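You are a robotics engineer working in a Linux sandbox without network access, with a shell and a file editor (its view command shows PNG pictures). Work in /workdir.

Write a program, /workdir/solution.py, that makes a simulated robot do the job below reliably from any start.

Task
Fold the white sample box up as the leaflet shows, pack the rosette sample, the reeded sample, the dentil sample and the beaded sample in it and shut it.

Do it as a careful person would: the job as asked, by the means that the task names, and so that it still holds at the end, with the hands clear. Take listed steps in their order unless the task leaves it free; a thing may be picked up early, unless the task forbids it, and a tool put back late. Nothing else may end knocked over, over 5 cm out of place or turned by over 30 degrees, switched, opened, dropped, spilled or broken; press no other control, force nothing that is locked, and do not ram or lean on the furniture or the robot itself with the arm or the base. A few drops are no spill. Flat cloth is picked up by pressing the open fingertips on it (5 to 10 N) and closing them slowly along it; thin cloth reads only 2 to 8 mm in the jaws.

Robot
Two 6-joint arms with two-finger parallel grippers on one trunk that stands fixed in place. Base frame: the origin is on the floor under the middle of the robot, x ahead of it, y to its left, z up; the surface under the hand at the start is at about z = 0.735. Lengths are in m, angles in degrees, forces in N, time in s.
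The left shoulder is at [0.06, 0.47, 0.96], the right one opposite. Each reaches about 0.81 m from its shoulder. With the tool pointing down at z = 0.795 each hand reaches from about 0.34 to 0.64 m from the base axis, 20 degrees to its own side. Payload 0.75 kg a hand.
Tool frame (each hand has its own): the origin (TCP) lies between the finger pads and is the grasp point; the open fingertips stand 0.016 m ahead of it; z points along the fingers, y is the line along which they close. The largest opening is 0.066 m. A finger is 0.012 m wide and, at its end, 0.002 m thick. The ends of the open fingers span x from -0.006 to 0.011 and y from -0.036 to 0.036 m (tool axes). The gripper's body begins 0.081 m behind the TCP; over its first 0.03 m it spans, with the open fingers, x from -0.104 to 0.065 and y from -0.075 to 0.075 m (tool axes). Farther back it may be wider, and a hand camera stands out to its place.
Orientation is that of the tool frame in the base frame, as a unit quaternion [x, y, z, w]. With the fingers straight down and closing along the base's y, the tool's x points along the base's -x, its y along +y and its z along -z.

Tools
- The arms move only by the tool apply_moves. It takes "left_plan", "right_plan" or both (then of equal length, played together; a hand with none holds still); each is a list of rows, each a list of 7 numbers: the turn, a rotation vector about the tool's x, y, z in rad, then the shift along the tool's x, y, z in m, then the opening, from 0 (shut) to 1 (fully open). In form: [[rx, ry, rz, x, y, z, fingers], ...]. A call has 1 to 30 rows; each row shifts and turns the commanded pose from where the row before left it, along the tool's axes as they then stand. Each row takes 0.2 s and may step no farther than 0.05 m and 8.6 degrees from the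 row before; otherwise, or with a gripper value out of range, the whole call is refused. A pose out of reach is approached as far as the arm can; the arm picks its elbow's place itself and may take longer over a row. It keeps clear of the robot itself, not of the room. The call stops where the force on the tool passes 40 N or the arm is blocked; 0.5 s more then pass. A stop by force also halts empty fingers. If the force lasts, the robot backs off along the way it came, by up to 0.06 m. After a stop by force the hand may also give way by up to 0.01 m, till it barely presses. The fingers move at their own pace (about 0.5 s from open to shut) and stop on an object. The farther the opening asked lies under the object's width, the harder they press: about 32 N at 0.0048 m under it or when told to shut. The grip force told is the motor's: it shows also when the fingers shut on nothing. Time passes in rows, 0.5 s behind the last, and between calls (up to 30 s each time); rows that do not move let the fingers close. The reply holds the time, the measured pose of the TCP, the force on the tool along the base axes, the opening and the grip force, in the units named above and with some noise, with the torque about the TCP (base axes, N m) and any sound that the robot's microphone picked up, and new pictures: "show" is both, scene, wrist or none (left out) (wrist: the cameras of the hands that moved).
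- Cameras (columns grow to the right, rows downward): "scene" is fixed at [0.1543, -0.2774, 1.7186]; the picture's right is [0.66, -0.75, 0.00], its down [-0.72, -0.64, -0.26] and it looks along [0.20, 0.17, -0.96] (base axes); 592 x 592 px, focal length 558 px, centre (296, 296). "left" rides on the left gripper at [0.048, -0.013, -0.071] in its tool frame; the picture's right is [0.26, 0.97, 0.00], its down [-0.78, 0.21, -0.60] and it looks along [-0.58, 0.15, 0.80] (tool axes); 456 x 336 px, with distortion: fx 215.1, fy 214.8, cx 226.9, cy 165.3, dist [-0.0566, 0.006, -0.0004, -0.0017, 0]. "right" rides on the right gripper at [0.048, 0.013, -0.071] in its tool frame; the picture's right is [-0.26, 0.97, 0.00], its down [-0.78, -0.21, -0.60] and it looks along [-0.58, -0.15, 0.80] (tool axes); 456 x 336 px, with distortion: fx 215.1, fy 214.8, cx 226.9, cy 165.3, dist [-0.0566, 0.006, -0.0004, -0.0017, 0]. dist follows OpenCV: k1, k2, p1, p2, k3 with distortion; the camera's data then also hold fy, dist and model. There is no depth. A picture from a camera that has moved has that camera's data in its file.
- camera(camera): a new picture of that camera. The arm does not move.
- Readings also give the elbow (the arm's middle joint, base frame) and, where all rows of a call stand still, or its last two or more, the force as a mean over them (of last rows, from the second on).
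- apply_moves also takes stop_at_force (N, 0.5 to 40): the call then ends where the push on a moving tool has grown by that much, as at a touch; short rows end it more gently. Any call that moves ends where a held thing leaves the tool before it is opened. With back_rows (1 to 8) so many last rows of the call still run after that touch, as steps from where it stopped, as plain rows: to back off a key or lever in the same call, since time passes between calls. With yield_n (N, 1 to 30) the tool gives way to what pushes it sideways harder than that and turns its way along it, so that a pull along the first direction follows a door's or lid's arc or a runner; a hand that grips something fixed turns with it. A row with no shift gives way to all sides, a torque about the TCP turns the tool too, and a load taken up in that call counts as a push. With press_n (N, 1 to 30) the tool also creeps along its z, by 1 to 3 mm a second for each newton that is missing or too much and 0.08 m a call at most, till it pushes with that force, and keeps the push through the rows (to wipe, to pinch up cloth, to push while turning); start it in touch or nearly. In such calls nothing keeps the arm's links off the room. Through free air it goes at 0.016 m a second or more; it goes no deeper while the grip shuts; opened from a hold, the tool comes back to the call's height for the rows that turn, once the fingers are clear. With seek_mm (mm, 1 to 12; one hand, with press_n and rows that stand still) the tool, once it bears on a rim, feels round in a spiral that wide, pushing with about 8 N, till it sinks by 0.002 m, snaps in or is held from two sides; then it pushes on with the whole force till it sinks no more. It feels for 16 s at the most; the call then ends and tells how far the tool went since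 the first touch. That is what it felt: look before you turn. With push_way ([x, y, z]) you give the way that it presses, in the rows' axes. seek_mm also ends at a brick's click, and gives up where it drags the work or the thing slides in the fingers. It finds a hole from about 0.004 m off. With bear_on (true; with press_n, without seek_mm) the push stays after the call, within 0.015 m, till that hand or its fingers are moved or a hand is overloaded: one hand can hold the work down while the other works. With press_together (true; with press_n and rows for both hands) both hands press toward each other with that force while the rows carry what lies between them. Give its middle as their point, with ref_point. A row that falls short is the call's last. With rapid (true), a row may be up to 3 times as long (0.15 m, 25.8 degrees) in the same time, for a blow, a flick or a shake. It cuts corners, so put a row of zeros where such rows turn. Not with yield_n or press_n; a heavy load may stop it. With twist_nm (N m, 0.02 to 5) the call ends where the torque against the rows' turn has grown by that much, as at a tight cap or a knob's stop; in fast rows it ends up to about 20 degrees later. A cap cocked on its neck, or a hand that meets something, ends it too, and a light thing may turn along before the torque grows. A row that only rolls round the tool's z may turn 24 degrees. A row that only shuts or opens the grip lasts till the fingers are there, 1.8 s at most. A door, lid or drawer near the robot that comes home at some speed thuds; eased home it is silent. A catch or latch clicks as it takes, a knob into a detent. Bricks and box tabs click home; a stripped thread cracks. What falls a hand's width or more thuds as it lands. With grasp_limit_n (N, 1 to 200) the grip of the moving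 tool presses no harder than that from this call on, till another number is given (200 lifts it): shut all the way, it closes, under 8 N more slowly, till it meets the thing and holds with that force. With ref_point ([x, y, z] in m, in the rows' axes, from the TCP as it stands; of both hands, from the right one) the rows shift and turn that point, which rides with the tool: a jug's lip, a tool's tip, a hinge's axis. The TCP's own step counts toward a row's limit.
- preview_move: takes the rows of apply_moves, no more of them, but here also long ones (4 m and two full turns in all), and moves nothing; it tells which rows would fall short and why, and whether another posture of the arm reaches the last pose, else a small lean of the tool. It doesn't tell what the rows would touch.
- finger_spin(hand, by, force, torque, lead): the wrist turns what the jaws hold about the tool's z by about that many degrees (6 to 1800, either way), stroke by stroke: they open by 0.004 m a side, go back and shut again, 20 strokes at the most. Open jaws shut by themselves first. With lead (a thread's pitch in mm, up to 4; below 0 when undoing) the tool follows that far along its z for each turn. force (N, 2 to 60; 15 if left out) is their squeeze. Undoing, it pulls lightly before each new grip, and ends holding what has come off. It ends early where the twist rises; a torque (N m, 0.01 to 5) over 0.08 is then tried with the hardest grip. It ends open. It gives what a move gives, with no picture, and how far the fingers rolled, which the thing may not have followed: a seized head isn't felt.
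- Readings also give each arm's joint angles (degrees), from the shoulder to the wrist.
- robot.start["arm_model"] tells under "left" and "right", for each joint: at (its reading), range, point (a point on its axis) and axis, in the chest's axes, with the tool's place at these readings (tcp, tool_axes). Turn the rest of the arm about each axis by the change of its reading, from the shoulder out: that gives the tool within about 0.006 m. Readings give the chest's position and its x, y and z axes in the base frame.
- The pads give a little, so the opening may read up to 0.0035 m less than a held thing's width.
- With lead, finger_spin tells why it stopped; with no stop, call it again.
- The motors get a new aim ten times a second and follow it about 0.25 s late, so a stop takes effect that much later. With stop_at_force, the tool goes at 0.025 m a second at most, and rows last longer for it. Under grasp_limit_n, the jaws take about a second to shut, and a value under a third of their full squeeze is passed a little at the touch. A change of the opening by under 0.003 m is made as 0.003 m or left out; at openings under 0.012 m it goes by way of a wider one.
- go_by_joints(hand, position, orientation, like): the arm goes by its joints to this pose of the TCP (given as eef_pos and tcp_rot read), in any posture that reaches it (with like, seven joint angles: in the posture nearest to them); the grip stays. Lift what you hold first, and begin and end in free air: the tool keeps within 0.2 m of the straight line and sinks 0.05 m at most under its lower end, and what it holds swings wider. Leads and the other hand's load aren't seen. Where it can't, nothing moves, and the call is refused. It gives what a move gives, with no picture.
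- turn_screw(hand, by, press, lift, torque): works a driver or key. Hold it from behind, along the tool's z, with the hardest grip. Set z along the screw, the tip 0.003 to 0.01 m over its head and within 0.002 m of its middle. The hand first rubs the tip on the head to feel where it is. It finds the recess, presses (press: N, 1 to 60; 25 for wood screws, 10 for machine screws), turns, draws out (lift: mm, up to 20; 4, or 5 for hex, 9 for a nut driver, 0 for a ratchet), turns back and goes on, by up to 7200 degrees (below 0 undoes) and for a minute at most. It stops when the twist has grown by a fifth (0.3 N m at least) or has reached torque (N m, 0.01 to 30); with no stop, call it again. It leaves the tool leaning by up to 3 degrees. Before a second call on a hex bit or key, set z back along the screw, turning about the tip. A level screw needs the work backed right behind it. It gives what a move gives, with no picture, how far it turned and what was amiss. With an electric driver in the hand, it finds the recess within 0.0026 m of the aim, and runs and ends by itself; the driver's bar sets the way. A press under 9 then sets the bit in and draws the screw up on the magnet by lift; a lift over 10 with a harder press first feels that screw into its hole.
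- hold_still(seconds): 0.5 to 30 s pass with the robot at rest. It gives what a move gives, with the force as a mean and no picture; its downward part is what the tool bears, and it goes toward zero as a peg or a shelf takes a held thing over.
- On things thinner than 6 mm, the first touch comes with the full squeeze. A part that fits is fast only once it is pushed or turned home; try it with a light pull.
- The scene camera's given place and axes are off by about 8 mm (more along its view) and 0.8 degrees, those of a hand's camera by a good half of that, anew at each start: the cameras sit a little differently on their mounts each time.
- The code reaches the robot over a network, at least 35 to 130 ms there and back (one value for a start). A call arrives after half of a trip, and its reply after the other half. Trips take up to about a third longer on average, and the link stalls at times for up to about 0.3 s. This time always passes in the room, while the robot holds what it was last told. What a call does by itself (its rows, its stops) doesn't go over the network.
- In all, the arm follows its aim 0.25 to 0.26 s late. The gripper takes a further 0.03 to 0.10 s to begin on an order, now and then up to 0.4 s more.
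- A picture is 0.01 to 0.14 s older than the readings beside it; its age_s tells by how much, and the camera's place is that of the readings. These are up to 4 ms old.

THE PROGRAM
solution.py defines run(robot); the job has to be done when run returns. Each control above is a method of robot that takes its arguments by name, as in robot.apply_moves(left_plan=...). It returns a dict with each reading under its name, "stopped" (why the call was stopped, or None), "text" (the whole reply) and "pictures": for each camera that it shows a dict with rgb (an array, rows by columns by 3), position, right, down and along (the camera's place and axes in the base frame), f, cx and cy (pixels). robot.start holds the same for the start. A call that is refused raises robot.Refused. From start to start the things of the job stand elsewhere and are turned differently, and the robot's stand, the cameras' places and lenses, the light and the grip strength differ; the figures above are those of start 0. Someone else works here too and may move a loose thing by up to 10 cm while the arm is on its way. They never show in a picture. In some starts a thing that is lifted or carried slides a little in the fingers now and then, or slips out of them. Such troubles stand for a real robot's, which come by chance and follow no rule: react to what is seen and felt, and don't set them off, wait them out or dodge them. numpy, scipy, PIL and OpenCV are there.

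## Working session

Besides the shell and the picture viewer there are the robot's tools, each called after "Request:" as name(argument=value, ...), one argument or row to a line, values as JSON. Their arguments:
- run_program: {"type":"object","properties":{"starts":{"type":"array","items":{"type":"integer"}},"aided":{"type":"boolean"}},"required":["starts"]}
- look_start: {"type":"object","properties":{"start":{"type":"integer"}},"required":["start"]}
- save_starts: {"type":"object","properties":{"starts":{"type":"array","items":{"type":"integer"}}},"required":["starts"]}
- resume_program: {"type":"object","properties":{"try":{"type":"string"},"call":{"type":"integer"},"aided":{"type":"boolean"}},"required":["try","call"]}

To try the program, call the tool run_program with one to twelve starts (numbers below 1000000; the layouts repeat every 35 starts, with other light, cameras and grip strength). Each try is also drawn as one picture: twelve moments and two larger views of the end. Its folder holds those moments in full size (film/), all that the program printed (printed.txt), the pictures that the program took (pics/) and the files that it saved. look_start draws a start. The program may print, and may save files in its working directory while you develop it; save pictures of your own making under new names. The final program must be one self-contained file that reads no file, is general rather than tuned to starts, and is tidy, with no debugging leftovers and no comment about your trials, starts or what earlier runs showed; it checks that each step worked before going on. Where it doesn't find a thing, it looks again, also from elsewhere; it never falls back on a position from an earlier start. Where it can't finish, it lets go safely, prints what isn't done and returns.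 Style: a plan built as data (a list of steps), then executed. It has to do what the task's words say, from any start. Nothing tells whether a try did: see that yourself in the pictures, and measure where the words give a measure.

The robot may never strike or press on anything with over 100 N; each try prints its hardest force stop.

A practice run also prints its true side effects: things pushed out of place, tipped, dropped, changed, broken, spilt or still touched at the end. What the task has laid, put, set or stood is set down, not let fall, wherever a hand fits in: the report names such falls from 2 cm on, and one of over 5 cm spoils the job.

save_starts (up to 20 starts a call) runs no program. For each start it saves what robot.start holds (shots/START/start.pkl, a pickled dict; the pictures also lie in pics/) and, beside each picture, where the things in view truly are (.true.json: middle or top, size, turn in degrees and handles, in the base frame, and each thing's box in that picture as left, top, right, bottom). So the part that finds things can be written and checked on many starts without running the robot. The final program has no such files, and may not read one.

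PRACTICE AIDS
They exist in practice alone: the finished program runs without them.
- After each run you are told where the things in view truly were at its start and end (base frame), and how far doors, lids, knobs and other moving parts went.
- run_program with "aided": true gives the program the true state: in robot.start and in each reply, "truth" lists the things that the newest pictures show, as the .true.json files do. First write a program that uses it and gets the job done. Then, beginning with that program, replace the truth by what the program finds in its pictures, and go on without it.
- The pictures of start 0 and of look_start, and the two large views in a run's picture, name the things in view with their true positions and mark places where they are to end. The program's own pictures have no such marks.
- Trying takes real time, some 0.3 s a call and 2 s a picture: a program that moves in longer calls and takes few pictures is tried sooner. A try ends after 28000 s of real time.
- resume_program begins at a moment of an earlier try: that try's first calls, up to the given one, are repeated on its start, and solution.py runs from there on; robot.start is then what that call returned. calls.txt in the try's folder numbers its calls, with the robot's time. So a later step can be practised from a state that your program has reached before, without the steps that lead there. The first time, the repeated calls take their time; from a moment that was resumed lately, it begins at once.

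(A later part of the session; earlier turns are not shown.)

```bash
cd /workdir; cat src/a_base.py src/b_box.py
```

```text
"""Fold the white sample box as the leaflet shows, pack the four samples in it and shut it.

Lengths are in metres, angles in degrees (joint vectors in radians), forces in newtons.
The box's own frame has its origin under the middle of its base, u to its right, v toward the lid
and z up. Every hinge's angle is 0 in the flat blank and 90 in the finished box.
"""
import re
from collections import Counter, namedtuple
from contextlib import contextmanager, suppress
from copy import copy
from dataclasses import dataclass, field, replace
from itertools import product

import cv2
import numpy as np
from scipy import ndimage
from scipy.optimize import approx_fprime
from scipy.spatial import cKDTree
from scipy.spatial.transform import Rotation

TABLE = 0.735
CARD = 0.003
WALL_TOP = 0.0502
WIDEST = 0.066
UP = np.array([0.0, 0.0, 1.0])


class Trouble(Exception):
    """Something did not go as it should; the step may be tried again."""


class Slipped(Trouble):
    """What the jaws held has left them."""


# ---------------------------------------------------------------------------------- geometry

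def wrap(angle):
    return (angle + 180) % 360 - 180


def arrow(angle):
    """Unit vector in a plane."""
    return np.array([np.cos(np.radians(angle)), np.sin(np.radians(angle))])


def heading(azimuth):
    """Level unit vector."""
    return np.append(arrow(azimuth), 0)


def spin(axis, radians):
    """Rotation matrix about a unit axis."""
    x, y, z = axis
    k = np.array([[0, -z, y], [z, 0, -x], [-y, x, 0]])
    return np.eye(3) + np.sin(radians) * k + (1 - np.cos(radians)) * k @ k


def yawed(angle):
    return spin(UP, np.radians(angle))


def rotvec(matrix):
    return Rotation.from_matrix(matrix).as_rotvec()


def turned(vector):
    return Rotation.from_rotvec(vector).as_matrix()


def steps(start, end, count):
    """Even steps from start (left out) to end."""
    return np.linspace(start, end, max(1, int(count)) + 1)[1:]


def tool(jaw, lean=0.0, toward=None):
    """Axes of a tool that points down, closes along azimuth jaw and leans toward an azimuth."""
    toward = jaw if toward is None else toward
    tilt = spin(heading(toward + 90), np.radians(lean))
    return tilt @ yawed(jaw - 90) @ np.diag([-1.0, 1.0, -1.0])


def outer_finger(azimuth):
    """Which finger (+1 or -1) of a leaning() tool stands toward the azimuth."""
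    return 1 if abs(wrap(azimuth - 90)) <= 90 else -1


def leaning(azimuth, lean):
    """Axes of a tool that closes along an azimuth and leans toward it, its bracket ahead."""
    return tool(azimuth if outer_finger(azimuth) > 0 else azimuth + 180, lean, azimuth)


# ------------------------------------------------------------------------------------ motion

JOINTS = [0, 1, 3, 4, 5, 6]                                 # the readings that are real joints
SLACK = np.radians([0.13, 0.7, 0.3, 0.15, 0.3, 0.23])       # lag of each joint from friction
SLACK_GAIN = np.radians(0.065)                              # and more of it for each N m of load
DROOP = np.radians([0, 0.19, 0.15, 0.65, 0.5, 0])           # for each N m of the arm's own weight
STIFFNESS = np.array([100.0, 140, 200, 40, 80, 20])         # N m per radian
FINGERTIP, PALM = np.array([0.0035, 0.0, 0.016]), np.array([-0.02, 0.0, -0.12])


class Arm:
    """Kinematics of one arm."""

    def __init__(self, start, side):
        model, chest = start["arm_model"][side], np.array(start["chest position"])
        axes = np.array(model["axis"])[JOINTS]
        self.axes = axes / np.linalg.norm(axes, axis=1, keepdims=True)
        self.points = np.array(model["point"])[JOINTS] + chest
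        self.rest = np.radians(model["at"])[JOINTS]
        self.limits = np.radians(np.array(model["range"])[JOINTS])
        self.tcp = np.array(model["tcp"]) + chest
        self.tool = Rotation.from_matrix(np.array(model["tool_axes"]).T).as_matrix()

    def corrected(self, error):
        """The arm as it truly is, given its joints' zero errors and the shift and tilt of its foot."""
        true, tilt, foot = copy(self), turned(error[9:12]), self.points[0]
        true.rest, true.axes, true.tool = self.rest - error[:6], self.axes @ tilt.T, tilt @ self.tool
        true.points, true.tcp = ((at - foot) @ tilt.T + foot + error[6:9] for at in (self.points, self.tcp))
        return true

    def forward(self, joints):
        """Place of the TCP, axes of the tool and the Jacobian."""
        turn, shift, axes, points = np.eye(3), np.zeros(3), [], []
        for axis, point, angle in zip(self.axes, self.points, joints - self.rest):
            axes.append(turn @ axis)
            points.append(turn @ point + shift)
            own = spin(axis, angle)
            shift, turn = shift + turn @ (point - own @ point), turn @ own
        place = turn @ self.tcp + shift
        return place, turn @ self.tool, np.hstack([np.cross(axes, place - points), axes]).T

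    def inverse(self, place, axes, joints):
        """Joints near the given ones that reach a pose, or come close to it at the end of the reach."""
        weights = np.array([1, 1, 1, 0.15, 0.15, 0.15])
        for _ in range(30):
            at, frame, jacobian = self.forward(joints)
            error, jacobian = np.append(place - at, rotvec(axes @ frame.T)) * weights, jacobian * weights[:, None]
            miss = np.linalg.norm(error)
            if miss < 1e-5:
                break
            step = np.linalg.solve(jacobian.T @ jacobian + (0.2 * miss + 1e-8) * np.eye(6), jacobian.T @ error)
            joints = joints + step
        if miss > 0.03:
            raise Trouble("a place is out of reach")
        return joints

    def margin(self, joints):
        """Degrees left to the nearest joint limit."""
        return np.degrees(min((joints - self.limits[:, 0]).min(), (self.limits[:, 1] - joints).min()))


@dataclass
class Way:
    """Where a fingertip is to be: that of finger +1 or -1, or with 0 the middle between them."""
    point: np.ndarray
    axes: np.ndarray
    opening: float = 0.0
    finger: int = 0
    force: np.ndarray = field(default_factory=lambda: np.zeros(3))
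    rows: int = 0               # rows to get there in; 0 takes as many as the distance asks for
    squeeze: bool = False       # order the jaws shut, though they stand at the opening

    @property
    def tip(self):
        return FINGERTIP + [0, self.finger * self.opening / 2, 0]

    @property
    def tcp(self):
        return self.point - self.axes @ self.tip

    def shifted(self, by, **changes):
        return replace(self, point=self.point + by, **changes)

    def backed(self, distance, **changes):
        """Drawn back along the fingers."""
        return self.shifted(-self.axes[:, 2] * distance, **changes)


class Hand:
    """One arm, moved in true coordinates with its friction, sag and zero errors taken out."""

    def __init__(self, rig, side):
        self.rig, self.side = rig, side
        self.sign = 1 if side == "left" else -1
        self.arm = self.true = Arm(rig.reply, side)         # as it is read, and as it is
        self.mount = np.zeros(6)                            # shift and turn of the camera from its told place
        self.sag = np.zeros(6)
        self.tip, self.order = FINGERTIP, 1.0
        self.parked = self.fell_short = False
        self.resync()

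    def reading(self, name):
        return self.rig.reply[f"{self.side}_{name}"]

    @property
    def opening(self):
        return self.reading("opening")

    def joints(self):
        """The read joint angles, refined by the finer reading of the TCP."""
        joints = np.radians(self.reading("joint angles"))[JOINTS]
        place, _, jacobian = self.arm.forward(joints)
        linear = jacobian[:3]
        miss = np.array(self.reading("eef_pos")) - place
        return joints + linear.T @ np.linalg.solve(linear @ linear.T + 0.01 * np.eye(3), miss)

    def pose(self, joints):
        return self.true.forward(joints)[:2]

    def fingertip(self, joints=None):
        place, axes = self.pose(self.joints() if joints is None else joints)
        return place + axes @ self.tip

    def aimed(self):
        """The present aim, as a way without force."""
        place, axes = self.pose(self.aim)
        return Way(place + axes @ FINGERTIP, axes, self.order * WIDEST)

    def resync(self):
        """Take the measured pose as the commanded one, as the robot does at a stop."""
        self.aim = self.joints()
        self.sent = self.arm.forward(self.aim)[:2]
        self.drift, self.extra, self.force = np.zeros(6), np.zeros(6), np.zeros(3)

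    def follow(self, place, axes, joints):
        joints = self.true.inverse(place, axes, joints)
        if self.arm.margin(joints) < -20:
            raise Trouble("a place lies beyond the joints' limits")
        return joints

    def posture(self, way):
        """Joints that reach a way with the elbow up and the wrist not flipped."""
        reach = way.tcp - self.arm.points[1]
        swing = np.arctan2(reach[1], reach[0])
        roll = np.arctan2(-way.axes[1, 0], -way.axes[0, 0]) - swing
        seed = np.array([-swing * self.sign, 0.5, 1.0, 0, 1.4, roll * self.sign])
        joints = np.radians(wrap(np.degrees(self.true.inverse(way.tcp, way.axes, seed))))
        if joints[4] < 0:
            joints[3:] = joints[3] + np.pi, -joints[4], joints[5] + np.pi
        return self.follow(way.tcp, way.axes, np.radians(wrap(np.degrees(joints))))

    def margin(self, ways):
        """Degrees left to the joints' limits along a path; negative where it can't be followed."""
        try:
            path = [self.posture(ways[0])]
            for way in ways[1:]:
                path.append(self.follow(way.tcp, way.axes, path[-1]))
        except Trouble:
            return -20.0
        return min(self.arm.margin(joints) - 2000 * np.linalg.norm(self.pose(joints)[0] - way.tcp)
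                   for joints, way in zip(path, ways))

    def rows_to(self, joints, order, force):
        """Rows that bring the joints to an aim and make the fingertip push with a force."""
        joints = np.clip(joints, *(self.arm.limits + [0.02, -0.02]).T)
        self.drift = np.clip(self.drift + (joints - self.aim) / np.radians(0.04), -1, 1)
        self.aim, self.order, self.force, self.parked = joints, order, force, False
        _, axes, jacobian = self.arm.forward(joints)
        push, load = (jacobian.T @ np.append(f, np.cross(axes @ at, f)) for f, at in ((force, self.tip), (-UP * 9, PALM)))
        load[1] += 4 * np.sin(joints[1] + 0.2)
        command = (joints + (SLACK + SLACK_GAIN * np.abs(load)) * self.drift - DROOP * load - self.sag
                   + self.extra + push / STIFFNESS)
        (start, frame), self.sent = self.sent, self.arm.forward(command)[:2]
        shift, turn = self.sent[0] - start, rotvec(frame.T @ self.sent[1])
        count = int(max(np.linalg.norm(shift) / 0.049, np.degrees(np.linalg.norm(turn)) / 8.5)) + 1
        return [[*(turn / count).tolist(), *((frame @ turned(turn * i / count)).T @ shift / count).tolist(),
                 float(np.clip(order, 0, 1))] for i in range(count)]

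    def rows_along(self, way, stride=0.02):
        """Rows that take the fingertip straight to a way."""
        self.tip = way.tip
        start, frame = self.fingertip(self.aim), self.pose(self.aim)[1]
        turn, order, force = rotvec(frame.T @ way.axes), self.order, self.force
        count = way.rows or np.ceil(max(np.linalg.norm(way.point - start) / stride,
                                        np.degrees(np.linalg.norm(turn)) / 6))
        rows = []
        for t in steps(0, 1, count):
            axes = frame @ turned(turn * t)
            joints = self.follow(start + (way.point - start) * t - axes @ way.tip, axes, self.aim)
            shut = way.squeeze or not way.opening
            rows += self.rows_to(joints, 0 if shut else order + (way.opening / WIDEST - order) * t,
                                 force + (way.force - force) * t)
        return rows

    def move(self, *ways, stride=0.02, free=False, **options):
        """Go through ways. After a move in free air the arm's sag is measured anew."""
        if free:
            self.extra = np.zeros(6)
        with self.rig.planning(self):
            rows = [row for way in ways for row in self.rows_along(way, stride)]
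        self.rig.play({self: rows}, **options)
        if free:
            self.learn_sag()

    def learn_sag(self):
        error = self.joints() - self.aim
        if np.abs(error).max() < np.radians(1.2):
            self.sag = self.sag + 0.2 * error

    def settle(self, within=0.0012):
        """Nudge the joints till the fingertip is where it should be; one that turns back stays short."""
        for _ in range(4):
            if np.linalg.norm(self.fingertip() - self.fingertip(self.aim)) < within:
                return
            error = self.aim - self.joints()
            off = np.abs(error) > np.radians([0.05, 0.06, 0.07, 0.12, 0.12, 0.5])
            self.extra = self.extra + error * off * np.where(np.sign(error) * self.drift > 0.5, 1, -0.5)
            self.drift = np.where(off, np.sign(error), self.drift)
            self.rig.play({self: self.rows_to(self.aim, self.order, self.force)})

    def travel(self, way, height=0.11, **options):
        """Draw back to a height over the table, cross over and come down along the fingers."""
        def raised(low):
            return low.backed(max(0, TABLE + height - low.point[2]) / max(0.5, -low.axes[2, 2]), rows=0)

        self.lift()
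        self.extra = np.zeros(6)
        with self.rig.planning(self):
            rows = self.rows_along(raised(self.aimed()), 0.03)
            top, start, order = raised(way), self.aim, self.order
            end = self.posture(top)
            count = max(np.degrees(np.abs(end - start).max()) / 7,
                        np.linalg.norm(top.point - self.fingertip(start)) / 0.035) + 1
            for t in steps(0, 1, count):
                rows += self.rows_to(start + (end - start) * t, order + (way.opening / WIDEST - order) * t,
                                     np.zeros(3))
            rows += self.rows_along(replace(way, rows=0), 0.025)
        self.rig.play({self: rows}, **options)
        self.learn_sag()

    def approach(self, way, over=0.03, **options):
        """Travel to a way near a surface, slowly at the end, and settle there."""
        self.travel(way.shifted(UP * over), **options)
        self.move(way, stride=0.008, free=True)
        self.settle()

    def press(self, point, axes, force):
        """Set the shut fingertips on a point and bear down on it."""
        way = Way(point, axes, rows=3)
        self.travel(way.shifted(UP * 0.03))
        self.move(way.shifted(UP * 0.006, rows=0), stride=0.008, free=True)
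        self.settle(0.002)
        self.move(way, replace(way, force=-UP * force))

    @property
    def pressing(self):
        return self.force[2] < -4

    def lift(self, height=0.02):
        """Come off what the hand bears on, in one row so as not to drag it."""
        if self.pressing:
            way = self.aimed()
            outward = (way.point - self.arm.points[1]) * [1, 1, 0]
            self.move(way.shifted(UP * height + outward / np.linalg.norm(outward) * 0.006, rows=1))

    @property
    def rest(self):
        return Way(np.array([0.33, 0.3 * self.sign, TABLE + 0.19]), tool(90), WIDEST)

    def park(self, height=0.11):
        if not self.parked:
            self.travel(self.rest, height)
            self.parked = True
        if self.fell_short:
            self.start()

    def start(self):
        """Go to rest by the joints, from when on the commanded pose is known exactly."""
        joints = self.posture(self.rest)
        place, axes, _ = self.arm.forward(joints)
        self.rig.take(self.rig.robot.go_by_joints(
            hand=self.side, position=place.tolist(), orientation=Rotation.from_matrix(axes).as_quat().tolist(),
            like=np.insert(np.degrees(joints), 2, 0).tolist()))
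        self.drift, self.aim, self.sent = np.sign(joints - self.aim), joints, (place, axes)
        self.parked, self.fell_short = True, False


class Rig:
    """The link to the robot, with its latest reply."""

    def __init__(self, robot):
        self.robot, self.reply = robot, robot.start
        self.clicks = 0
        self.left, self.right = Hand(self, "left"), Hand(self, "right")

    def other(self, hand):
        return self.right if hand is self.left else self.left

    @contextmanager
    def planning(self, *hands):
        """Leave the hands as they were if their rows can't be planned."""
        before = [dict(vars(hand)) for hand in hands]
        try:
            yield
        except Trouble:
            for hand, state in zip(hands, before):
                vars(hand).update(state)
            raise

    def take(self, reply):
        self.reply = reply
        self.clicks += sum(line.count("click") for line in re.findall(r"heard:.*", reply["text"]))

    def wait(self, seconds):
        self.take(self.robot.hold_still(seconds=seconds))

    def play(self, plans, **options):
        """Play rows for one hand or both; a stop raises Trouble."""
        total, done = max(len(rows) for rows in plans.values()), 0
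        for rows in plans.values():
            rows += [[0.0] * 6 + rows[-1][6:]] * (total - len(rows))
        while done < total:
            part = {f"{hand.side}_plan": rows[done:done + 30] for hand, rows in plans.items()}
            self.take(self.robot.apply_moves(**part, **options))
            done += 30
            for hand in plans:
                hand.fell_short |= f"{hand.side} hand out of reach" in self.reply["text"]
            if self.reply["stopped"]:
                for hand in (self.left, self.right):
                    hand.resync()
                row = int((re.findall(r"row (\d+)", self.reply["stopped"]) or [1])[0])
                for hand in plans:
                    hand.order = part[f"{hand.side}_plan"][row - 1][6]
                raise (Slipped if "held thing" in self.reply["stopped"] else Trouble)(self.reply["stopped"])

    def together(self, left_ways, right_ways):
        with self.planning(self.left, self.right):
            plans = {hand: [row for way in ways for row in hand.rows_along(way)]
                     for hand, ways in ((self.left, left_ways), (self.right, right_ways))}
        self.play(plans)


# -------------------------------------------------------------------------------- the things

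TRAY, TRAY_FLOOR = np.array([0.21, 0.20, 0.012]), 0.004
BLOCK, DISC = np.array([0.056, 0.036, 0.018]), np.array([0.044, 0.044, 0.017])

# A tint is the log of green over red and of blue over red, against the table's. A slot is a place (u, v).
Sample = namedtuple("Sample", "size rounded tint slot")
SAMPLES = {
    "rosette": Sample(DISC, True, (0.23, 0.58), (0.020, -0.029)),
    "reeded": Sample(BLOCK, False, (-0.05, 0.22), (-0.005, 0.029)),
    "dentil": Sample(BLOCK, False, (0.05, -0.17), (0.047, 0.029)),
    "beaded": Sample(BLOCK, False, (0.28, 0.72), (-0.046, -0.024)),
}

SIDE, EAR, FRONT, BACK, LID, WING, FLAP = 0.0916, 0.068, -0.0715, 0.0717, 0.1184, 0.087, 0.252
FOLD, INNER = -0.1187, -0.1252      # the two hinges along the top of the front wall
SIDES = {1: "right", -1: "left"}

Panel = namedtuple("Panel", "parent outward hinge outline")


def cut_blank():
    """The panels of the flat blank: which way and how far out each hinge lies, and the outline."""
    def whole(*half):
        return np.vstack([half, np.array(half)[::-1] * [-1, 1]])

    panels = {
        "base": Panel(None, None, None, whole((0.0917, -0.0725), (0.0917, 0.0727))),
        "front wall": Panel("base", (0, -1), -FRONT, whole((0.0917, -0.1197), (0.0917, -0.0705))),
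        "wall top": Panel("front wall", (0, -1), -FOLD, whole((0.0888, -0.1264), (0.0888, -0.1175))),
        "inner wall": Panel("wall top", (0, -1), -INNER, whole(
            (0.0332, -0.1707), (0.0342, -0.1737), (0.067, -0.1737), (0.068, -0.1707), (0.0863, -0.1707),
            (0.0888, -0.124))),
        "back wall": Panel("base", (0, 1), BACK, whole((0.0917, 0.0707), (0.0917, 0.1192))),
        "lid": Panel("back wall", (0, 1), LID, whole((0.0879, 0.1172), (0.0879, 0.253))),
        "lid flap": Panel("lid", (0, 1), FLAP, whole((0.0825, 0.251), (0.0712, 0.2911))),
    }
    for sign, side in SIDES.items():
        def half(*corners):
            return (np.array(corners) * [sign, 1])[::sign]

        panels[f"{side} side"] = Panel("base", (sign, 0), SIDE, half(
            (0.0905, -0.069), (0.1388, -0.069), (0.1388, 0.069), (0.0905, 0.069)))
        panels[f"{side} front ear"] = Panel(f"{side} side", (0, -1), EAR, half(
            (0.0949, -0.067), (0.0949, -0.1283), (0.1269, -0.1283), (0.137, -0.108), (0.137, -0.067)))
        panels[f"{side} back ear"] = Panel(f"{side} side", (0, 1), EAR, half(
            (0.0949, 0.067), (0.137, 0.067), (0.137, 0.103), (0.1269, 0.1231), (0.0949, 0.1231)))
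        panels[f"{side} lid wing"] = Panel("lid", (sign, 0), WING, half(
            (0.086, 0.1247), (0.0955, 0.1272), (0.1031, 0.1322), (0.1105, 0.1406), (0.1172, 0.1507),
            (0.1263, 0.1679), (0.1263, 0.2307), (0.086, 0.2462)))
    return panels


def dotted(outline, gap=0.003):
    """Points along an outline, each with the way that the outline runs there."""
    points, ways = [], []
    for start, end in zip(outline, np.roll(outline, -1, axis=0)):
        length = np.linalg.norm(end - start)
        count = int(np.ceil(length / gap))
        points.append(start + np.outer((np.arange(count) + 0.5) / count, end - start))
        ways.append(np.tile((end - start) / length, (count, 1)))
    return np.vstack(points), np.vstack(ways)


PANELS = cut_blank()
DOTS = [dotted(panel.outline) for panel in PANELS.values()]
RIM, RIM_WAY = (np.vstack(part) for part in zip(*DOTS))
RIM_PANEL = np.concatenate([np.full(len(points), i) for i, (points, _) in enumerate(DOTS)])


def share_of_top(curl):
    """The two creases along the front wall's top bend together; this much of it falls to the first."""
    return np.interp(curl, [18, 120, 180], [0, 45, 90])


@dataclass(frozen=True)
class Box:
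    """Where the box stands and how far each hinge is folded; the inner wall's angle is to the front wall."""
    x: float = 0.0
    y: float = 0.0
    yaw: float = 0.0
    angles: dict = field(default_factory=dict)

    def __getitem__(self, hinge):
        return self.angles.get(hinge, 0.0)

    def folded(self, angles):
        return replace(self, angles={**self.angles, **angles})

    def placed(self, pose):
        return Box(*pose, self.angles)

    @property
    def pose(self):
        return np.array([self.x, self.y, self.yaw])

    def way(self, u, v, z=0.0):
        """A direction of the box's frame, in the base frame."""
        return yawed(self.yaw) @ [u, v, z]

    def at(self, u, v, z=0.0):
        return np.array([self.x, self.y, TABLE]) + self.way(u, v, z)

    def frames(self):
        """For each panel the turn and shift that take its middle plane from the blank to its place."""
        frames = {"base": (yawed(self.yaw), self.at(0, 0, CARD / 2))}
        top = share_of_top(self["inner wall"])
        bent = self.folded({"wall top": top, "inner wall": self["inner wall"] - top})
        for name, panel in list(PANELS.items())[1:]:
            (turn, shift), outward = frames[panel.parent], np.append(panel.outward, 0)
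            own = spin((outward[1], -outward[0], 0), np.radians(bent[name]))
            frames[name] = turn @ own, shift + turn @ (outward - own @ outward) * panel.hinge
        return frames

    def rim(self, eye):
        """Points round each panel as an eye sees it, the way that the rim runs there, and which panels
        show an outer face that no light from above reaches."""
        turns, shifts = (np.array(part) for part in zip(*self.frames().values()))
        facing = np.sign(((eye - shifts) * turns[:, :, 2]).sum(axis=1))
        normals = turns[:, :, 2] * facing[:, None]
        points, ways = (np.einsum("nij,nj->ni", turns[RIM_PANEL, :, :2], flat) for flat in (RIM, RIM_WAY))
        points, ways = points + shifts[RIM_PANEL], ways * facing[RIM_PANEL, None]
        outward = np.cross(ways, normals[RIM_PANEL])
        lit_edge = (outward[:, 2] > 0.5) & ((outward * (eye - points)).sum(axis=1) > 0)
        points = points + normals[RIM_PANEL] * np.where(lit_edge, -CARD / 2, CARD / 2)[:, None]
        return points, ways, (facing < 0) & (normals[:, 2] < 0.3)
```

```bash
cd /workdir; cat src/c_vision.py src/d_calib.py
```

```text
# ------------------------------------------------------------------------------------ vision

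def sample(image, pixels):
    """Values of an image at the nearest pixels; 0 outside it."""
    x, y = np.rint(pixels).astype(int).T
    inside = (x >= 0) & (y >= 0) & (x < image.shape[1]) & (y < image.shape[0])
    return (image[y * inside, x * inside].T * inside).T


@dataclass(frozen=True)
class Camera:
    place: np.ndarray
    axes: np.ndarray            # columns: right, down, along
    focal: np.ndarray
    centre: np.ndarray
    size: tuple                 # rows, columns
    dist: tuple = (0.0,) * 5

    def nudged(self, change):
        """Shifted and turned a little, in the base frame's axes."""
        return replace(self, place=self.place + change[:3], axes=turned(change[3:6]) @ self.axes)

    def project(self, points):
        local = (points - self.place) @ self.axes
        x, y = np.clip(local[..., :2] / np.maximum(local[..., 2:], 0.001), -3, 3).T
        k1, k2, p1, p2, k3 = self.dist
        r = np.minimum(x * x + y * y, 4)
        swell = 1 + r * (k1 + r * (k2 + r * k3))
        return np.array([x * swell + 2 * p1 * x * y + p2 * (r + 2 * x * x),
                         y * swell + p1 * (r + 2 * y * y) + 2 * p2 * x * y]).T * self.focal + self.centre

    def cover(self, box):
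        """Masks of what the box covers, and of what its unlit faces do."""
        points, _, unlit = box.rim(self.place)
        pixels, masks = np.rint(self.project(points) * 16).astype(np.int32), np.zeros((2, *self.size), np.uint8)
        for panel, dark in enumerate(unlit):
            for mask in masks[:1 + dark]:
                cv2.fillPoly(mask, [pixels[RIM_PANEL == panel]], 1, shift=4)
        return masks.view(bool)

    def silhouette(self, box):
        """Which rim points stand against the background, their pixels and their outward normals.
        Unlit faces take the table's colour, so their outline is left out."""
        (points, ways, unlit), (covered, dark) = box.rim(self.place), self.cover(box)
        pixels = self.project(points)
        along = self.project(points + ways * 0.001) - pixels
        normals = along[:, ::-1] * [-1, 1] / (np.linalg.norm(along, axis=1, keepdims=True) + 1e-9)
        clear = sample(~covered, pixels + 2 * normals) & sample(~covered, pixels + 4 * normals)
        chosen = np.nonzero(clear & ~unlit[RIM_PANEL] & ~sample(dark, pixels - normals))[0]
        return chosen, pixels[chosen], normals[chosen]


class View:
    """A picture, with its pixels told apart as card or wood."""

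    def __init__(self, picture, hand=None):
        rgb = cv2.GaussianBlur(np.asarray(picture["rgb"], np.float32), (0, 0), 0.8) + 2
        self.hand = hand
        self.told = Camera(np.array(picture["position"]),
                           Rotation.from_matrix(np.array([picture[k] for k in ("right", "down", "along")]).T).as_matrix(),
                           np.array([picture["f"], picture.get("fy", picture["f"])]),
                           np.array([picture["cx"], picture["cy"]]) - 0.5,
                           rgb.shape[:2], tuple(picture.get("dist", Camera.dist)))
        self.joints = hand and hand.joints()
        self.colour = np.float32(rgb / self.wood_colour(rgb))
        red, _, blue = np.moveaxis(self.colour, 2, 0)
        paleness = np.log(blue / red)
        sheen = self.local_mean(paleness, (np.abs(paleness) < 0.32) & (red > 0.3))
        self.card = (paleness > np.maximum(0.25, sheen + 0.18)) & (blue > 0.6)
        self.wood = (np.abs(paleness - sheen) < 0.16) & (red > 0.3)
        self.edges, self.normals = self.find_edges(blue - red)
        self.trees = {}

    @staticmethod
    def wood_colour(rgb):
        """The table is the broad warm thing in every picture."""
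        pixels = rgb[::3, ::3].reshape(-1, 3)
        pixels = pixels[pixels[:, 0] > 0.45 * np.percentile(pixels[:, 0], 90)]
        ratio = pixels[:, 2] / pixels[:, 0]
        return np.median(pixels[ratio < np.percentile(ratio, 15) * 1.2], axis=0)

    @staticmethod
    def local_mean(values, mask):
        total, count = (cv2.GaussianBlur(np.float32(part), (0, 0), 20) for part in (values * mask, mask))
        return total / (count + 0.03)

    def find_edges(self, pale):
        """Points where card meets wood, finer than a pixel, with their normals toward the wood."""
        slope = np.dstack([cv2.Sobel(pale, cv2.CV_32F, *order) / 8 for order in ((1, 0), (0, 1))])
        steep = np.linalg.norm(slope, axis=2)
        y, x = np.nonzero(steep[3:-3, 3:-3] > 0.04) + np.array([[3], [3]])
        points, normals = np.column_stack([x, y]), -slope[y, x] / steep[y, x, None]
        before, here, after = (ndimage.map_coordinates(steep, (points + d * normals).T[::-1], order=1)
                               for d in (-1, 0, 1))
        points = points + normals * (0.5 * (before - after) / np.minimum(before - 2 * here + after, -1e-6))[:, None]
        keep = ((here >= before) & (here > after) & sample(self.card, points - 2 * normals)
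                & (sample(self.wood, points + 2.5 * normals) | sample(self.wood, points + 4 * normals)))
        return points[keep], normals[keep]

    def nearest_edges(self, pixels, normals, weight):
        """For each pixel the nearest edge point that faces much the same way, and how far off it is."""
        if weight not in self.trees:
            self.trees[weight] = cKDTree(np.hstack([self.edges, self.normals * weight]))
        gaps, nearest = self.trees[weight].query(np.hstack([pixels, normals * weight]))
        return gaps, np.vstack([self.edges, [0, 0]])[nearest]

    def calibrated(self, true_arm, mount):
        """The camera's true place, given the true arm and the camera's own error on its mount."""
        (read, read_axes), (true, true_axes) = (arm.forward(self.joints)[:2] for arm in (self.hand.arm, true_arm))
        turn = true_axes @ read_axes.T
        camera = replace(self.told, place=true + turn @ (self.told.place - read), axes=turn @ self.told.axes)
        return camera.nudged(np.append(true_axes @ mount[:3], true_axes @ mount[3:]))

    @property
    def camera(self):
        return self.calibrated(self.hand.true, self.hand.mount) if self.hand else self.told


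def against_wood(view, inside):
    """A vote for an outline that has a mask within it and wood round it."""
    return lambda inner, outer: (sample(inside, inner) & sample(view.wood, outer)) - 0.7 * sample(view.wood, inner)


def search(view, vote, points, outward, middle, spans, strides):
    """The pose on a grid at which an outline gets the best votes, and its score."""
    xs, ys, yaws = (m + np.arange(-span, span + stride / 2, stride)
                    for m, span, stride in zip(middle, (spans[0], *spans), (strides[0], *strides)))
    grid, camera, scores = np.array([(x, y, 0) for x in xs for y in ys]), view.camera, []
    for yaw in yaws:
        inner, outer = (camera.project((grid[:, None] + (points + d * outward) @ yawed(yaw).T).reshape(-1, 3))
                        for d in (-1, 1))
        scores.append(vote(inner, outer).reshape(len(grid), -1).mean(axis=1))
    scores = np.array(scores)
    turns, cells = np.nonzero(scores >= scores.max() - 0.02)
    poses, best = np.column_stack([grid[cells, :2], yaws[turns]]), scores[turns, cells].argmax()
    close = (np.abs(poses - poses[best]) < 4.5 * np.array([strides[0], *strides])).all(axis=1)
    return poses[close].mean(axis=0), scores.max()


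def search_box(view, box, spans, strides):
    """Look for the box, folded as it is, round where it was."""
    above = Camera(5 * UP, np.diag([1.0, -1, -1]), np.full(2, 2000.0), np.full(2, 200.0), (400, 400))
    model = box.placed((0, 0, 0))
    chosen, _, normals = above.silhouette(model)
    pick = np.linspace(0, len(chosen) - 1, 90).astype(int)
    outward = np.column_stack([normals[pick] * [1, -1], np.zeros(len(pick))]) * max(0.006, strides[0])
    pose, score = search(view, against_wood(view, view.card), model.rim(above.place)[0][chosen[pick]], outward,
                         box.pose, spans, strides)
    return box.placed(pose), score


def search_shape(view, vote, size, rounded, middle, span, stride):
    """Look for the top of a block or a disc, first coarsely, then finely."""
    if rounded:
        outward = np.array([heading(a) for a in range(0, 360, 10)])
        points = outward * size[0] / 2
    else:
        corners = np.array([(1, -1), (1, 1), (-1, 1), (-1, -1)]) * size[:2] / 2
        points, ways = (np.pad(part, ((0, 0), (0, 1))) for part in dotted(corners, size[0] / 12))
        points, outward = points - ways * (points * ways).sum(axis=1, keepdims=True) * 0.25, np.cross(ways, UP)
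    points = points + UP * (TABLE + size[2])
    pose, _ = search(view, vote, points, outward * stride, (*middle[:2], 0),
                     (span, 0 if rounded else 90), (stride, 10))
    return search(view, vote, points, outward * stride * 0.45, pose,
                  (1.4 * stride, 0 if rounded else 12), (stride / 5, 1.5))


def find_tray(view, middle, span):
    dark = (view.colour[..., 0] < 0.9) & ~view.wood
    return search_shape(view, against_wood(view, dark), TRAY, False, middle, span, 0.012)


def find_sample(view, name, middle, span):
    """A sample has its own tint, and is brighter than what lies round it or else tinted otherwise."""
    kind = SAMPLES[name]
    red, green, blue = np.moveaxis(np.log(cv2.medianBlur(view.colour, 5)), 2, 0)
    off_tint = np.hypot((green - red - kind.tint[0]) / 0.09, (blue - red - kind.tint[1]) / 0.2)
    brightness = np.maximum(red, green)
    likeness, likely = brightness - 0.4 * np.minimum(off_tint, 3), (off_tint < 1.5) & (brightness > -0.8)

    def vote(inner, outer):
        return sample(likely, inner) * np.tanh((sample(likeness, inner) - sample(likeness, outer)) / 0.35)

    return search_shape(view, vote, kind.size + UP * TRAY_FLOOR, kind.rounded, middle, span, 0.006)


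Fit = namedtuple("Fit", "box camera information matched agreement")


def fit_box(views, box, hinges=(), camera_slack=(0.0004, 0.002), box_slack=(0.02, 5.0), reach=8.0):
    """Pull the box's silhouette onto the pictures' edges: its pose, some hinges and the camera give way."""
    slack = np.repeat([*camera_slack, *box_slack, 5.0], [3, 3, 2, 1, len(hinges)])
    told, state = [view.camera for view in views], np.zeros(len(slack))

    def unpack(state):
        change = state * slack
        angles = {name: box[name] + angle for name, angle in zip(hinges, change[9:])}
        return [camera.nudged(change) for camera in told], box.placed(box.pose + change[6:9]).folded(angles)

    def misses(state):
        cameras, moved = unpack(state)
        return np.concatenate([((camera.project(moved.rim(camera.place)[0][chosen]) - targets) * normals).sum(axis=1)
                               for camera, (chosen, normals, targets) in zip(cameras, pairs)])

    for within in np.geomspace(reach, 1.0, 9):
        cameras, moved = unpack(state)
        pairs = []
        for view, camera in zip(views, cameras):
            chosen, pixels, normals = camera.silhouette(moved)
            gaps, targets = view.nearest_edges(pixels, normals, 2 * within + 3)
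            near = gaps < 2 * within + 1
            pairs.append((chosen[near], normals[near], targets[near]))
        miss = misses(state)
        if len(miss) < 20:
            return Fit(box, told[0], None, 0, 0.0)
        jacobian = np.column_stack([(misses(state + step) - miss) / 0.001 for step in np.eye(len(state)) * 0.001])
        weighted = jacobian.T / (2 * (miss ** 2 + (within / 2) ** 2)) / 4
        information = weighted @ jacobian
        state = state - np.linalg.solve(information + np.eye(len(state)), weighted @ miss + state)
    cameras, moved = unpack(state)
    matched, wrong = int((np.abs(miss) < 1).sum()), 1
    for view, camera in zip(views, cameras):
        _, pixels, normals = camera.silhouette(moved)
        inside, outside = pixels - 3 * normals, pixels + 3 * normals
        wrong += (sample(view.wood, inside) & sample(camera.cover(moved)[0], pixels - 5 * normals)
                  | sample(view.card, inside) & sample(view.card, outside)).sum()
    return Fit(moved, cameras[0], information / np.outer(slack, slack), matched, matched / (matched + wrong))


def scan_hinges(views, box, ranges, stride):
    """The box with those angles of some hinges whose silhouette the pictures bear out best."""
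    cameras = [view.camera for view in views]

    def support(candidate):
        total = 0
        for view, camera in zip(views, cameras):
            gaps = view.nearest_edges(*camera.silhouette(candidate)[1:], 5)[0]
            covered, dark = camera.cover(candidate)
            total += np.maximum(0, 1 - gaps / 5).sum() + 0.2 * (
                np.count_nonzero(covered & ~dark & view.card) + 0.7 * np.count_nonzero(dark & view.card)
                - np.count_nonzero(covered & ~dark & view.wood))
        return total

    grid = product(*(np.arange(low, high + 1, stride) for low, high in ranges.values()))
    best = max((box.folded(dict(zip(ranges, angles))) for angles in grid), key=support)
    return best if support(best) > support(box) + 4 else box


class Calibration:
    """Finds the errors of the arms and the cameras' seats from pictures of the flat blank."""

    # How large a hand's unknowns may be: joint zeros, shift and tilt of the foot, the same of the camera.
    SPREAD = np.repeat([0.03, 0.03, 0.003, 0.007, 0.004, 0.007], 3)

    def __init__(self, hands):
        self.hands, self.errors, self.shots, self.poses = hands, np.zeros(36), [], []

    def begin(self, box):
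        """Start a series of pictures during which the blank lies still."""
        self.poses.append(box.pose)

    def add(self, view):
        box = Box(*self.poses[-1])
        box = search_box(view, box, (0.066, 9), (0.006, 3))[0]
        fit = fit_box([view], box, camera_slack=(0.01, 0.05), box_slack=(1e-5, 1e-3), reach=10)
        if fit.matched < 100 or fit.agreement < 0.8:
            return False
        spread = np.linalg.inv(4 * fit.information[:6, :6] + np.eye(6)) + np.diag([0.0003] * 3 + [0.0006] * 3) ** 2
        self.shots.append((view, fit, np.linalg.cholesky(np.linalg.inv(spread)).T, len(self.poses) - 1))
        return True

    def unpack(self, state):
        """The true arm and the camera's error for each hand, and the blank's pose in each series."""
        errors = state[:36].reshape(2, 18) * self.SPREAD
        return ({hand: (hand.arm.corrected(error), error[12:]) for hand, error in zip(self.hands, errors)},
                state[36:].reshape(-1, 3))

    def misses(self, state):
        (arms, poses), rows = self.unpack(state), [state[:36]]
        for view, fit, weight, series in self.shots:
            camera, box = view.calibrated(*arms[view.hand]), Box(*poses[series])
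            turn = yawed(box.yaw - fit.box.yaw)
            seen = box.at(0, 0) + turn @ (fit.camera.place - fit.box.at(0, 0))
            rows.append(weight @ np.append(seen - camera.place, rotvec(turn @ fit.camera.axes @ camera.axes.T)))
        return np.concatenate(rows)

    def solve(self):
        """Set the hands' errors; returns the blank and how badly each picture fits."""
        state = np.concatenate([self.errors, *self.poses])
        jacobian = approx_fprime(state, self.misses, 1e-5)
        for _ in range(4):
            state = state - np.linalg.lstsq(jacobian, self.misses(state), rcond=None)[0]
        arms, poses = self.unpack(state)
        for hand in self.hands:
            hand.true, hand.mount = arms[hand]
        self.errors, self.poses = state[:36], list(poses)
        return Box(*poses[-1]), (self.misses(state)[36:].reshape(-1, 6) ** 2).sum(axis=1)
```

```bash
cd /workdir; cat src/e_job.py
```

```text
# ------------------------------------------------------------------------------ looking, moving

# Where the box stands for each part of the work: x, y, yaw.
FOR_LEFT_SIDE = (0.318, 0.04, -90.0)
FOR_SIDES = (0.318, -0.03, -90.0)
FOR_FRONT = (0.355, -0.01, 0.0)
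FOR_LID = (0.35, -0.06, 0.0)
ASIDE = (0.40, -0.50)               # where the tray waits meanwhile

CAMERA, GAZE = np.array([0.048, 0.0, -0.071]), np.array([-0.37, 0.0, 0.929])     # in the tool's axes
HAND_CORNERS = np.array([(x, y * side, z) for side in (1, -1) for x, y, z in (
    (0, 0.036, 0.016), (0, 0.075, -0.081), (-0.104, 0.025, -0.085), (-0.104, 0.025, -0.135), (0.065, 0.03, -0.06))])
Hold = namedtuple("Hold", "u v force z lean bracket", defaults=(CARD, 22, 0))


def stance(point, axes, distance):
    """The way from which a hand's camera sees a point clear of the fingers."""
    return Way(point + axes @ (FINGERTIP - CAMERA - GAZE * distance), axes, WIDEST)


def in_free_air(way):
    """Whether the whole hand stays above the robot's own platform and short of the leaflet."""
    x, _, z = (way.tcp + HAND_CORNERS @ way.axes.T).T
    return z.min() > TABLE + 0.115 and x.min() > 0.17 and x.max() < 0.61


class Bench:
    """What the robot knows of the things on the table, and how it looks at them and shifts them."""

    def __init__(self, robot):
        self.rig = Rig(robot)
        self.left, self.right = self.rig.left, self.rig.right
        self.calibration = Calibration([self.left, self.right])
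        self.box, self.hold = Box(), None
        self.loose = {}             # the hinges being worked on, and between which angles each may stand
        self.tray = self.tray_home = None

    @property
    def headroom(self):
        """Height over the table at which the fingers pass over the box."""
        return 0.21 if self.box["back wall"] > 10 and self.box["lid"] < 75 else 0.11

    def park(self):
        for hand in sorted((self.left, self.right), key=lambda hand: hand.pressing):
            hand.park(self.headroom)

    def scene(self):
        return View(self.rig.robot.camera(camera="scene")["pictures"]["scene"])

    def picture(self, hand, way=None):
        if way:
            hand.travel(way, self.headroom)
        self.rig.wait(0.5)
        return View(self.rig.robot.camera(camera=hand.side)["pictures"][hand.side], hand)

    def view_of(self, hand, point, distance=0.33, lean=24):
        """A picture of a point, taken from the hand's own side."""
        ways = [stance(point, tool(90, lean + more, toward * hand.sign), distance)
                for more in (0, 8, 17, 28) for toward in (50, 90)]
        return self.picture(hand, next((way for way in ways if hand.margin([way]) > 3), ways[-1]))

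    def calibrate(self, count):
        """Take pictures of the flat blank from postures of all sorts, and fit the arms to them."""
        calibration, kept = self.calibration, len(self.calibration.shots)
        calibration.begin(self.box)
        for hand in (self.left, self.right):
            self.park()
            for way in self.postures(hand, count):
                if calibration.add(self.picture(hand, way)):
                    box, misfits = calibration.solve()
            if sum(shot[0].hand is hand for shot in calibration.shots[kept:]) < count // 2:
                misfits = np.full(kept + 1, np.inf)
                break
        self.park()
        if np.percentile(misfits[kept:], 80) > 40:
            del calibration.shots[kept:], calibration.poses[-1]
            raise Trouble("the pictures of the blank don't agree")
        self.box = box

    def postures(self, hand, count):
        """Ways to look at the blank that differ as much as they can, in a short round."""
        ways = [stance(self.box.at(0, v), tool(jaw, lean, toward * hand.sign), distance)
                for jaw in range(0, 360, 45) for v, distance in ((-0.03, 0.25), (0.14, 0.25), (0.06, 0.42))
                for lean, toward in ((0, 0), (35, 90), (52, 70), (45, 120), (30, 0), (30, 180), (25, -70))]
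        ways = [way for way in ways if in_free_air(way) and way.point[1] * -hand.sign < 0.2 and hand.margin([way]) > 6]
        if len(ways) < 3:
            raise Trouble("the blank is out of the hand's sight")
        joints = np.array([hand.posture(way) for way in ways]) * [3, 3, 2, 1.5, 1.5, 0.8]
        gaps = np.linalg.norm(joints[:, None] - joints, axis=2)
        chosen = [gaps.sum(axis=1).argmin()]
        while len(chosen) < min(count, len(ways)):
            chosen.append(gaps[chosen].min(axis=0).argmax())
        tour = [chosen.pop(0)]
        while chosen:
            tour.append(chosen.pop(gaps[tour[-1], chosen].argmin()))
        return [ways[i] for i in tour]

    def find_blank(self):
        box, score = search_box(self.scene(), Box(0.40, 0.10), (0.27, 180), (0.015, 6))
        if score < 0.3:
            box, score = search_box(self.view_of(self.left, np.array([0.36, 0.12, TABLE]), 0.45),
                                    Box(0.40, 0.10), (0.27, 180), (0.015, 6))
        if score < 0.3:
            raise Trouble("the blank is not to be seen")
        self.box = box

    def read_box(self, views):
        """Fit the box to pictures. Given two of them, all angles of the loose hinges are tried."""
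        loose = list(self.loose.items()) if len(views) > 1 else []

        def fitted(box):
            box = fit_box(views, box).box
            if len(loose) > 1:
                box = scan_hinges(views, box, dict(loose[:2]), 8)
            for hinge in loose:
                box = scan_hinges(views, box, dict([hinge]), 3)
            return fit_box(views, box, list({**box.angles, **dict(loose)}), reach=6)

        fit = fitted(self.box)
        if fit.matched < 100 or fit.agreement < 0.8:
            moved = search_box(views[0], self.box, (0.14, 40), (0.01, 5))[0]
            fit = max(fit, fitted(moved), key=lambda fit: fit.matched * fit.agreement)
        return fit

    def look(self, hand, v=0.05, z=0.0, twice=False):
        """Bring the box's pose and angles up to date from above it; look from elsewhere if need be."""
        for shift, distance in ((0, 0.33), (0.06, 0.42), (-0.05, 0.36)):
            before, views = self.box, []
            for aside, lean in ((-0.04, 16), (0.02, 40)):
                point = before.at(0, v + shift, z) + [0, aside * hand.sign, 0]
                views.append(self.view_of(hand, point, distance, lean))
                if len(views) > twice:
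                    fit = self.read_box(views)
                    if fit.agreement > 0.85:
                        break
            if fit.matched >= 60 and fit.agreement >= 0.65:
                self.box = fit.box
                if np.linalg.norm(fit.box.at(0, v) - before.at(0, v)) < 0.05:
                    return self.box
        self.park()
        box, score = search_box(self.scene(), self.box, (0.2, 90), (0.012, 6))
        if score > 0.3:
            self.box = box
        raise Trouble("the box is not where it was")

    def stage(self, station, worker, hold=None):
        """Have the box at a station, with the other hand holding it down or out of the way."""
        helper = self.rig.other(worker)
        if hold and hold == self.hold and helper.pressing:
            return
        if hold:
            self.park()
        else:
            helper.park(self.headroom)
        for _ in range(7):
            off = self.look(helper if hold else worker).pose - station
            if np.abs(off[:2]).max() < 0.014 and abs(wrap(off[2])) < 7:
                break
            self.park()
            (self.carry if max(self.box["left side"], self.box["right side"]) > 75 else self.slide)(station)
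            self.park()
        else:
            raise Trouble("the box can't be brought to its place")
        if hold:
            toward = 90 * helper.sign
            helper.press(self.box.at(hold.u, hold.v, hold.z), tool(90 + hold.bracket, hold.lean, toward), hold.force)
            self.hold = hold

    @staticmethod
    def drag(hand, start, end, axes):
        hand.press(start, axes, 6)
        hand.move(Way(end, axes, force=-UP * 6), stride=0.012)
        hand.lift()

    def slide(self, station):
        """Slide the flat blank under one fingertip, or turn it under two."""
        middle, goal = (box.at(0, 0.058, CARD) for box in (self.box, Box(*station)))
        turn = wrap(station[2] - self.box.yaw)
        if abs(turn) < 6 or np.linalg.norm(goal - middle) > 0.05:
            hand = self.left if middle[1] > -0.03 else self.right
            self.drag(hand, middle, goal, tool(90, 20, 110 * hand.sign))
            turn = 0
        else:
            sweep = np.clip(turn * 1.2, -80, 80)
            times = steps(0, 1, max(abs(sweep) / 5, np.linalg.norm(goal - middle) / 0.008))
            paths = [[Way(middle + (goal - middle) * t + hand.sign * 0.085 * heading(90 + sweep * (t - 0.5)),
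                          tool(90, 20, 110 * hand.sign), force=-UP * 6, rows=1) for t in (0, *times)]
                     for hand in (self.left, self.right)]
            for hand, path in zip((self.left, self.right), paths):
                hand.press(path[0].point, path[0].axes, 6)
            self.rig.together(*paths)
            self.left.lift()
            self.right.lift()
            turn = sweep / 1.2
        yaw = self.box.yaw + turn
        self.box = self.box.placed((*(goal - 0.058 * heading(yaw + 90))[:2], yaw))

    def carry(self, station):
        """Take the box by a standing side and slide it over the table."""
        change = np.append(station[:2] - self.box.pose[:2], wrap(station[2] - self.box.yaw))
        times = steps(0, 1, max(3, abs(change[2]) / 5, np.linalg.norm(change[:2]) / 0.007))
        boxes = [self.box.placed(self.box.pose + change * [min(1, t / 0.6), min(1, t / 0.6), t]) for t in (0, *times)]
        options = [(hand, [Way(box.at(sign * 0.0925, v, 0.028), tool(box.yaw + jaw), rows=1) for box in boxes])
                   for hand in (self.right, self.left) for sign, side in SIDES.items()
                   for v in (0, -0.03, 0.03) for jaw in (0, 180) if self.box[f"{side} side"] > 75]
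        hand, path = max(options, key=lambda option: min(15, option[0].margin(option[1][::3] + option[1][-1:])))
        self.grip(hand, path[0], 0.03, 0.035, 10)
        hand.move(*path[1:])
        hand.settle(0.0015)
        self.box = boxes[-1]
        self.let_go(hand, path[-1], 0.016, 0.04)

    def grip(self, hand, way, opening, back, force, width=CARD):
        """Come along the fingers to a way and shut them on what is there."""
        ready = replace(way, opening=opening, rows=0)
        hand.travel(ready.backed(back), self.headroom, grasp_limit_n=force)
        hand.move(ready, stride=0.011, free=True)
        hand.settle(0.0015)
        hand.move(replace(way, rows=1))
        if hand.reading("finger_force") < 3:
            self.rig.wait(1)
        self.check_grip(hand, width)

    @staticmethod
    def check_grip(hand, width=CARD):
        if not max(0.0008, width - 0.005) < hand.opening < width + 0.004:
            raise Slipped(f"the jaws read {hand.opening * 1000:.0f} mm in place of {width * 1000:.0f}")

    @staticmethod
    def let_go(hand, way, opening, back):
        hand.extra = np.zeros(6)
        with suppress(Slipped):
            hand.move(replace(way, opening=opening, squeeze=False, rows=2))
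        hand.move(way.backed(back, opening=opening, squeeze=False, rows=3))

    def look_for_tray(self):
        if self.tray is None:
            self.tray = find_tray(self.scene(), (0.42, -0.2), 0.22)[0]
        for distance, span in ((0.33, 0.15), (0.45, 0.28), (0.33, 0.15)):
            pose, score = find_tray(self.view_of(self.right, np.append(self.tray[:2], TABLE), distance), self.tray, span)
            if score > 0.5:
                near, self.tray = np.linalg.norm(pose[:2] - self.tray[:2]) < 0.06, pose
                if near:
                    return pose
        self.tray = None
        raise Trouble("the tray is not to be seen")

    def move_tray(self, goal):
        """Draw the tray along with a fingertip set in its middle."""
        for _ in range(3):
            pose = self.look_for_tray()
            if np.linalg.norm(pose[:2] - goal[:2]) < 0.015:
                return
            self.tray = np.append(goal[:2], pose[2])
            self.drag(self.right, *(np.append(end[:2], TABLE + TRAY_FLOOR) for end in (pose, goal)), tool(120))
        raise Trouble("the tray doesn't follow the finger")
```

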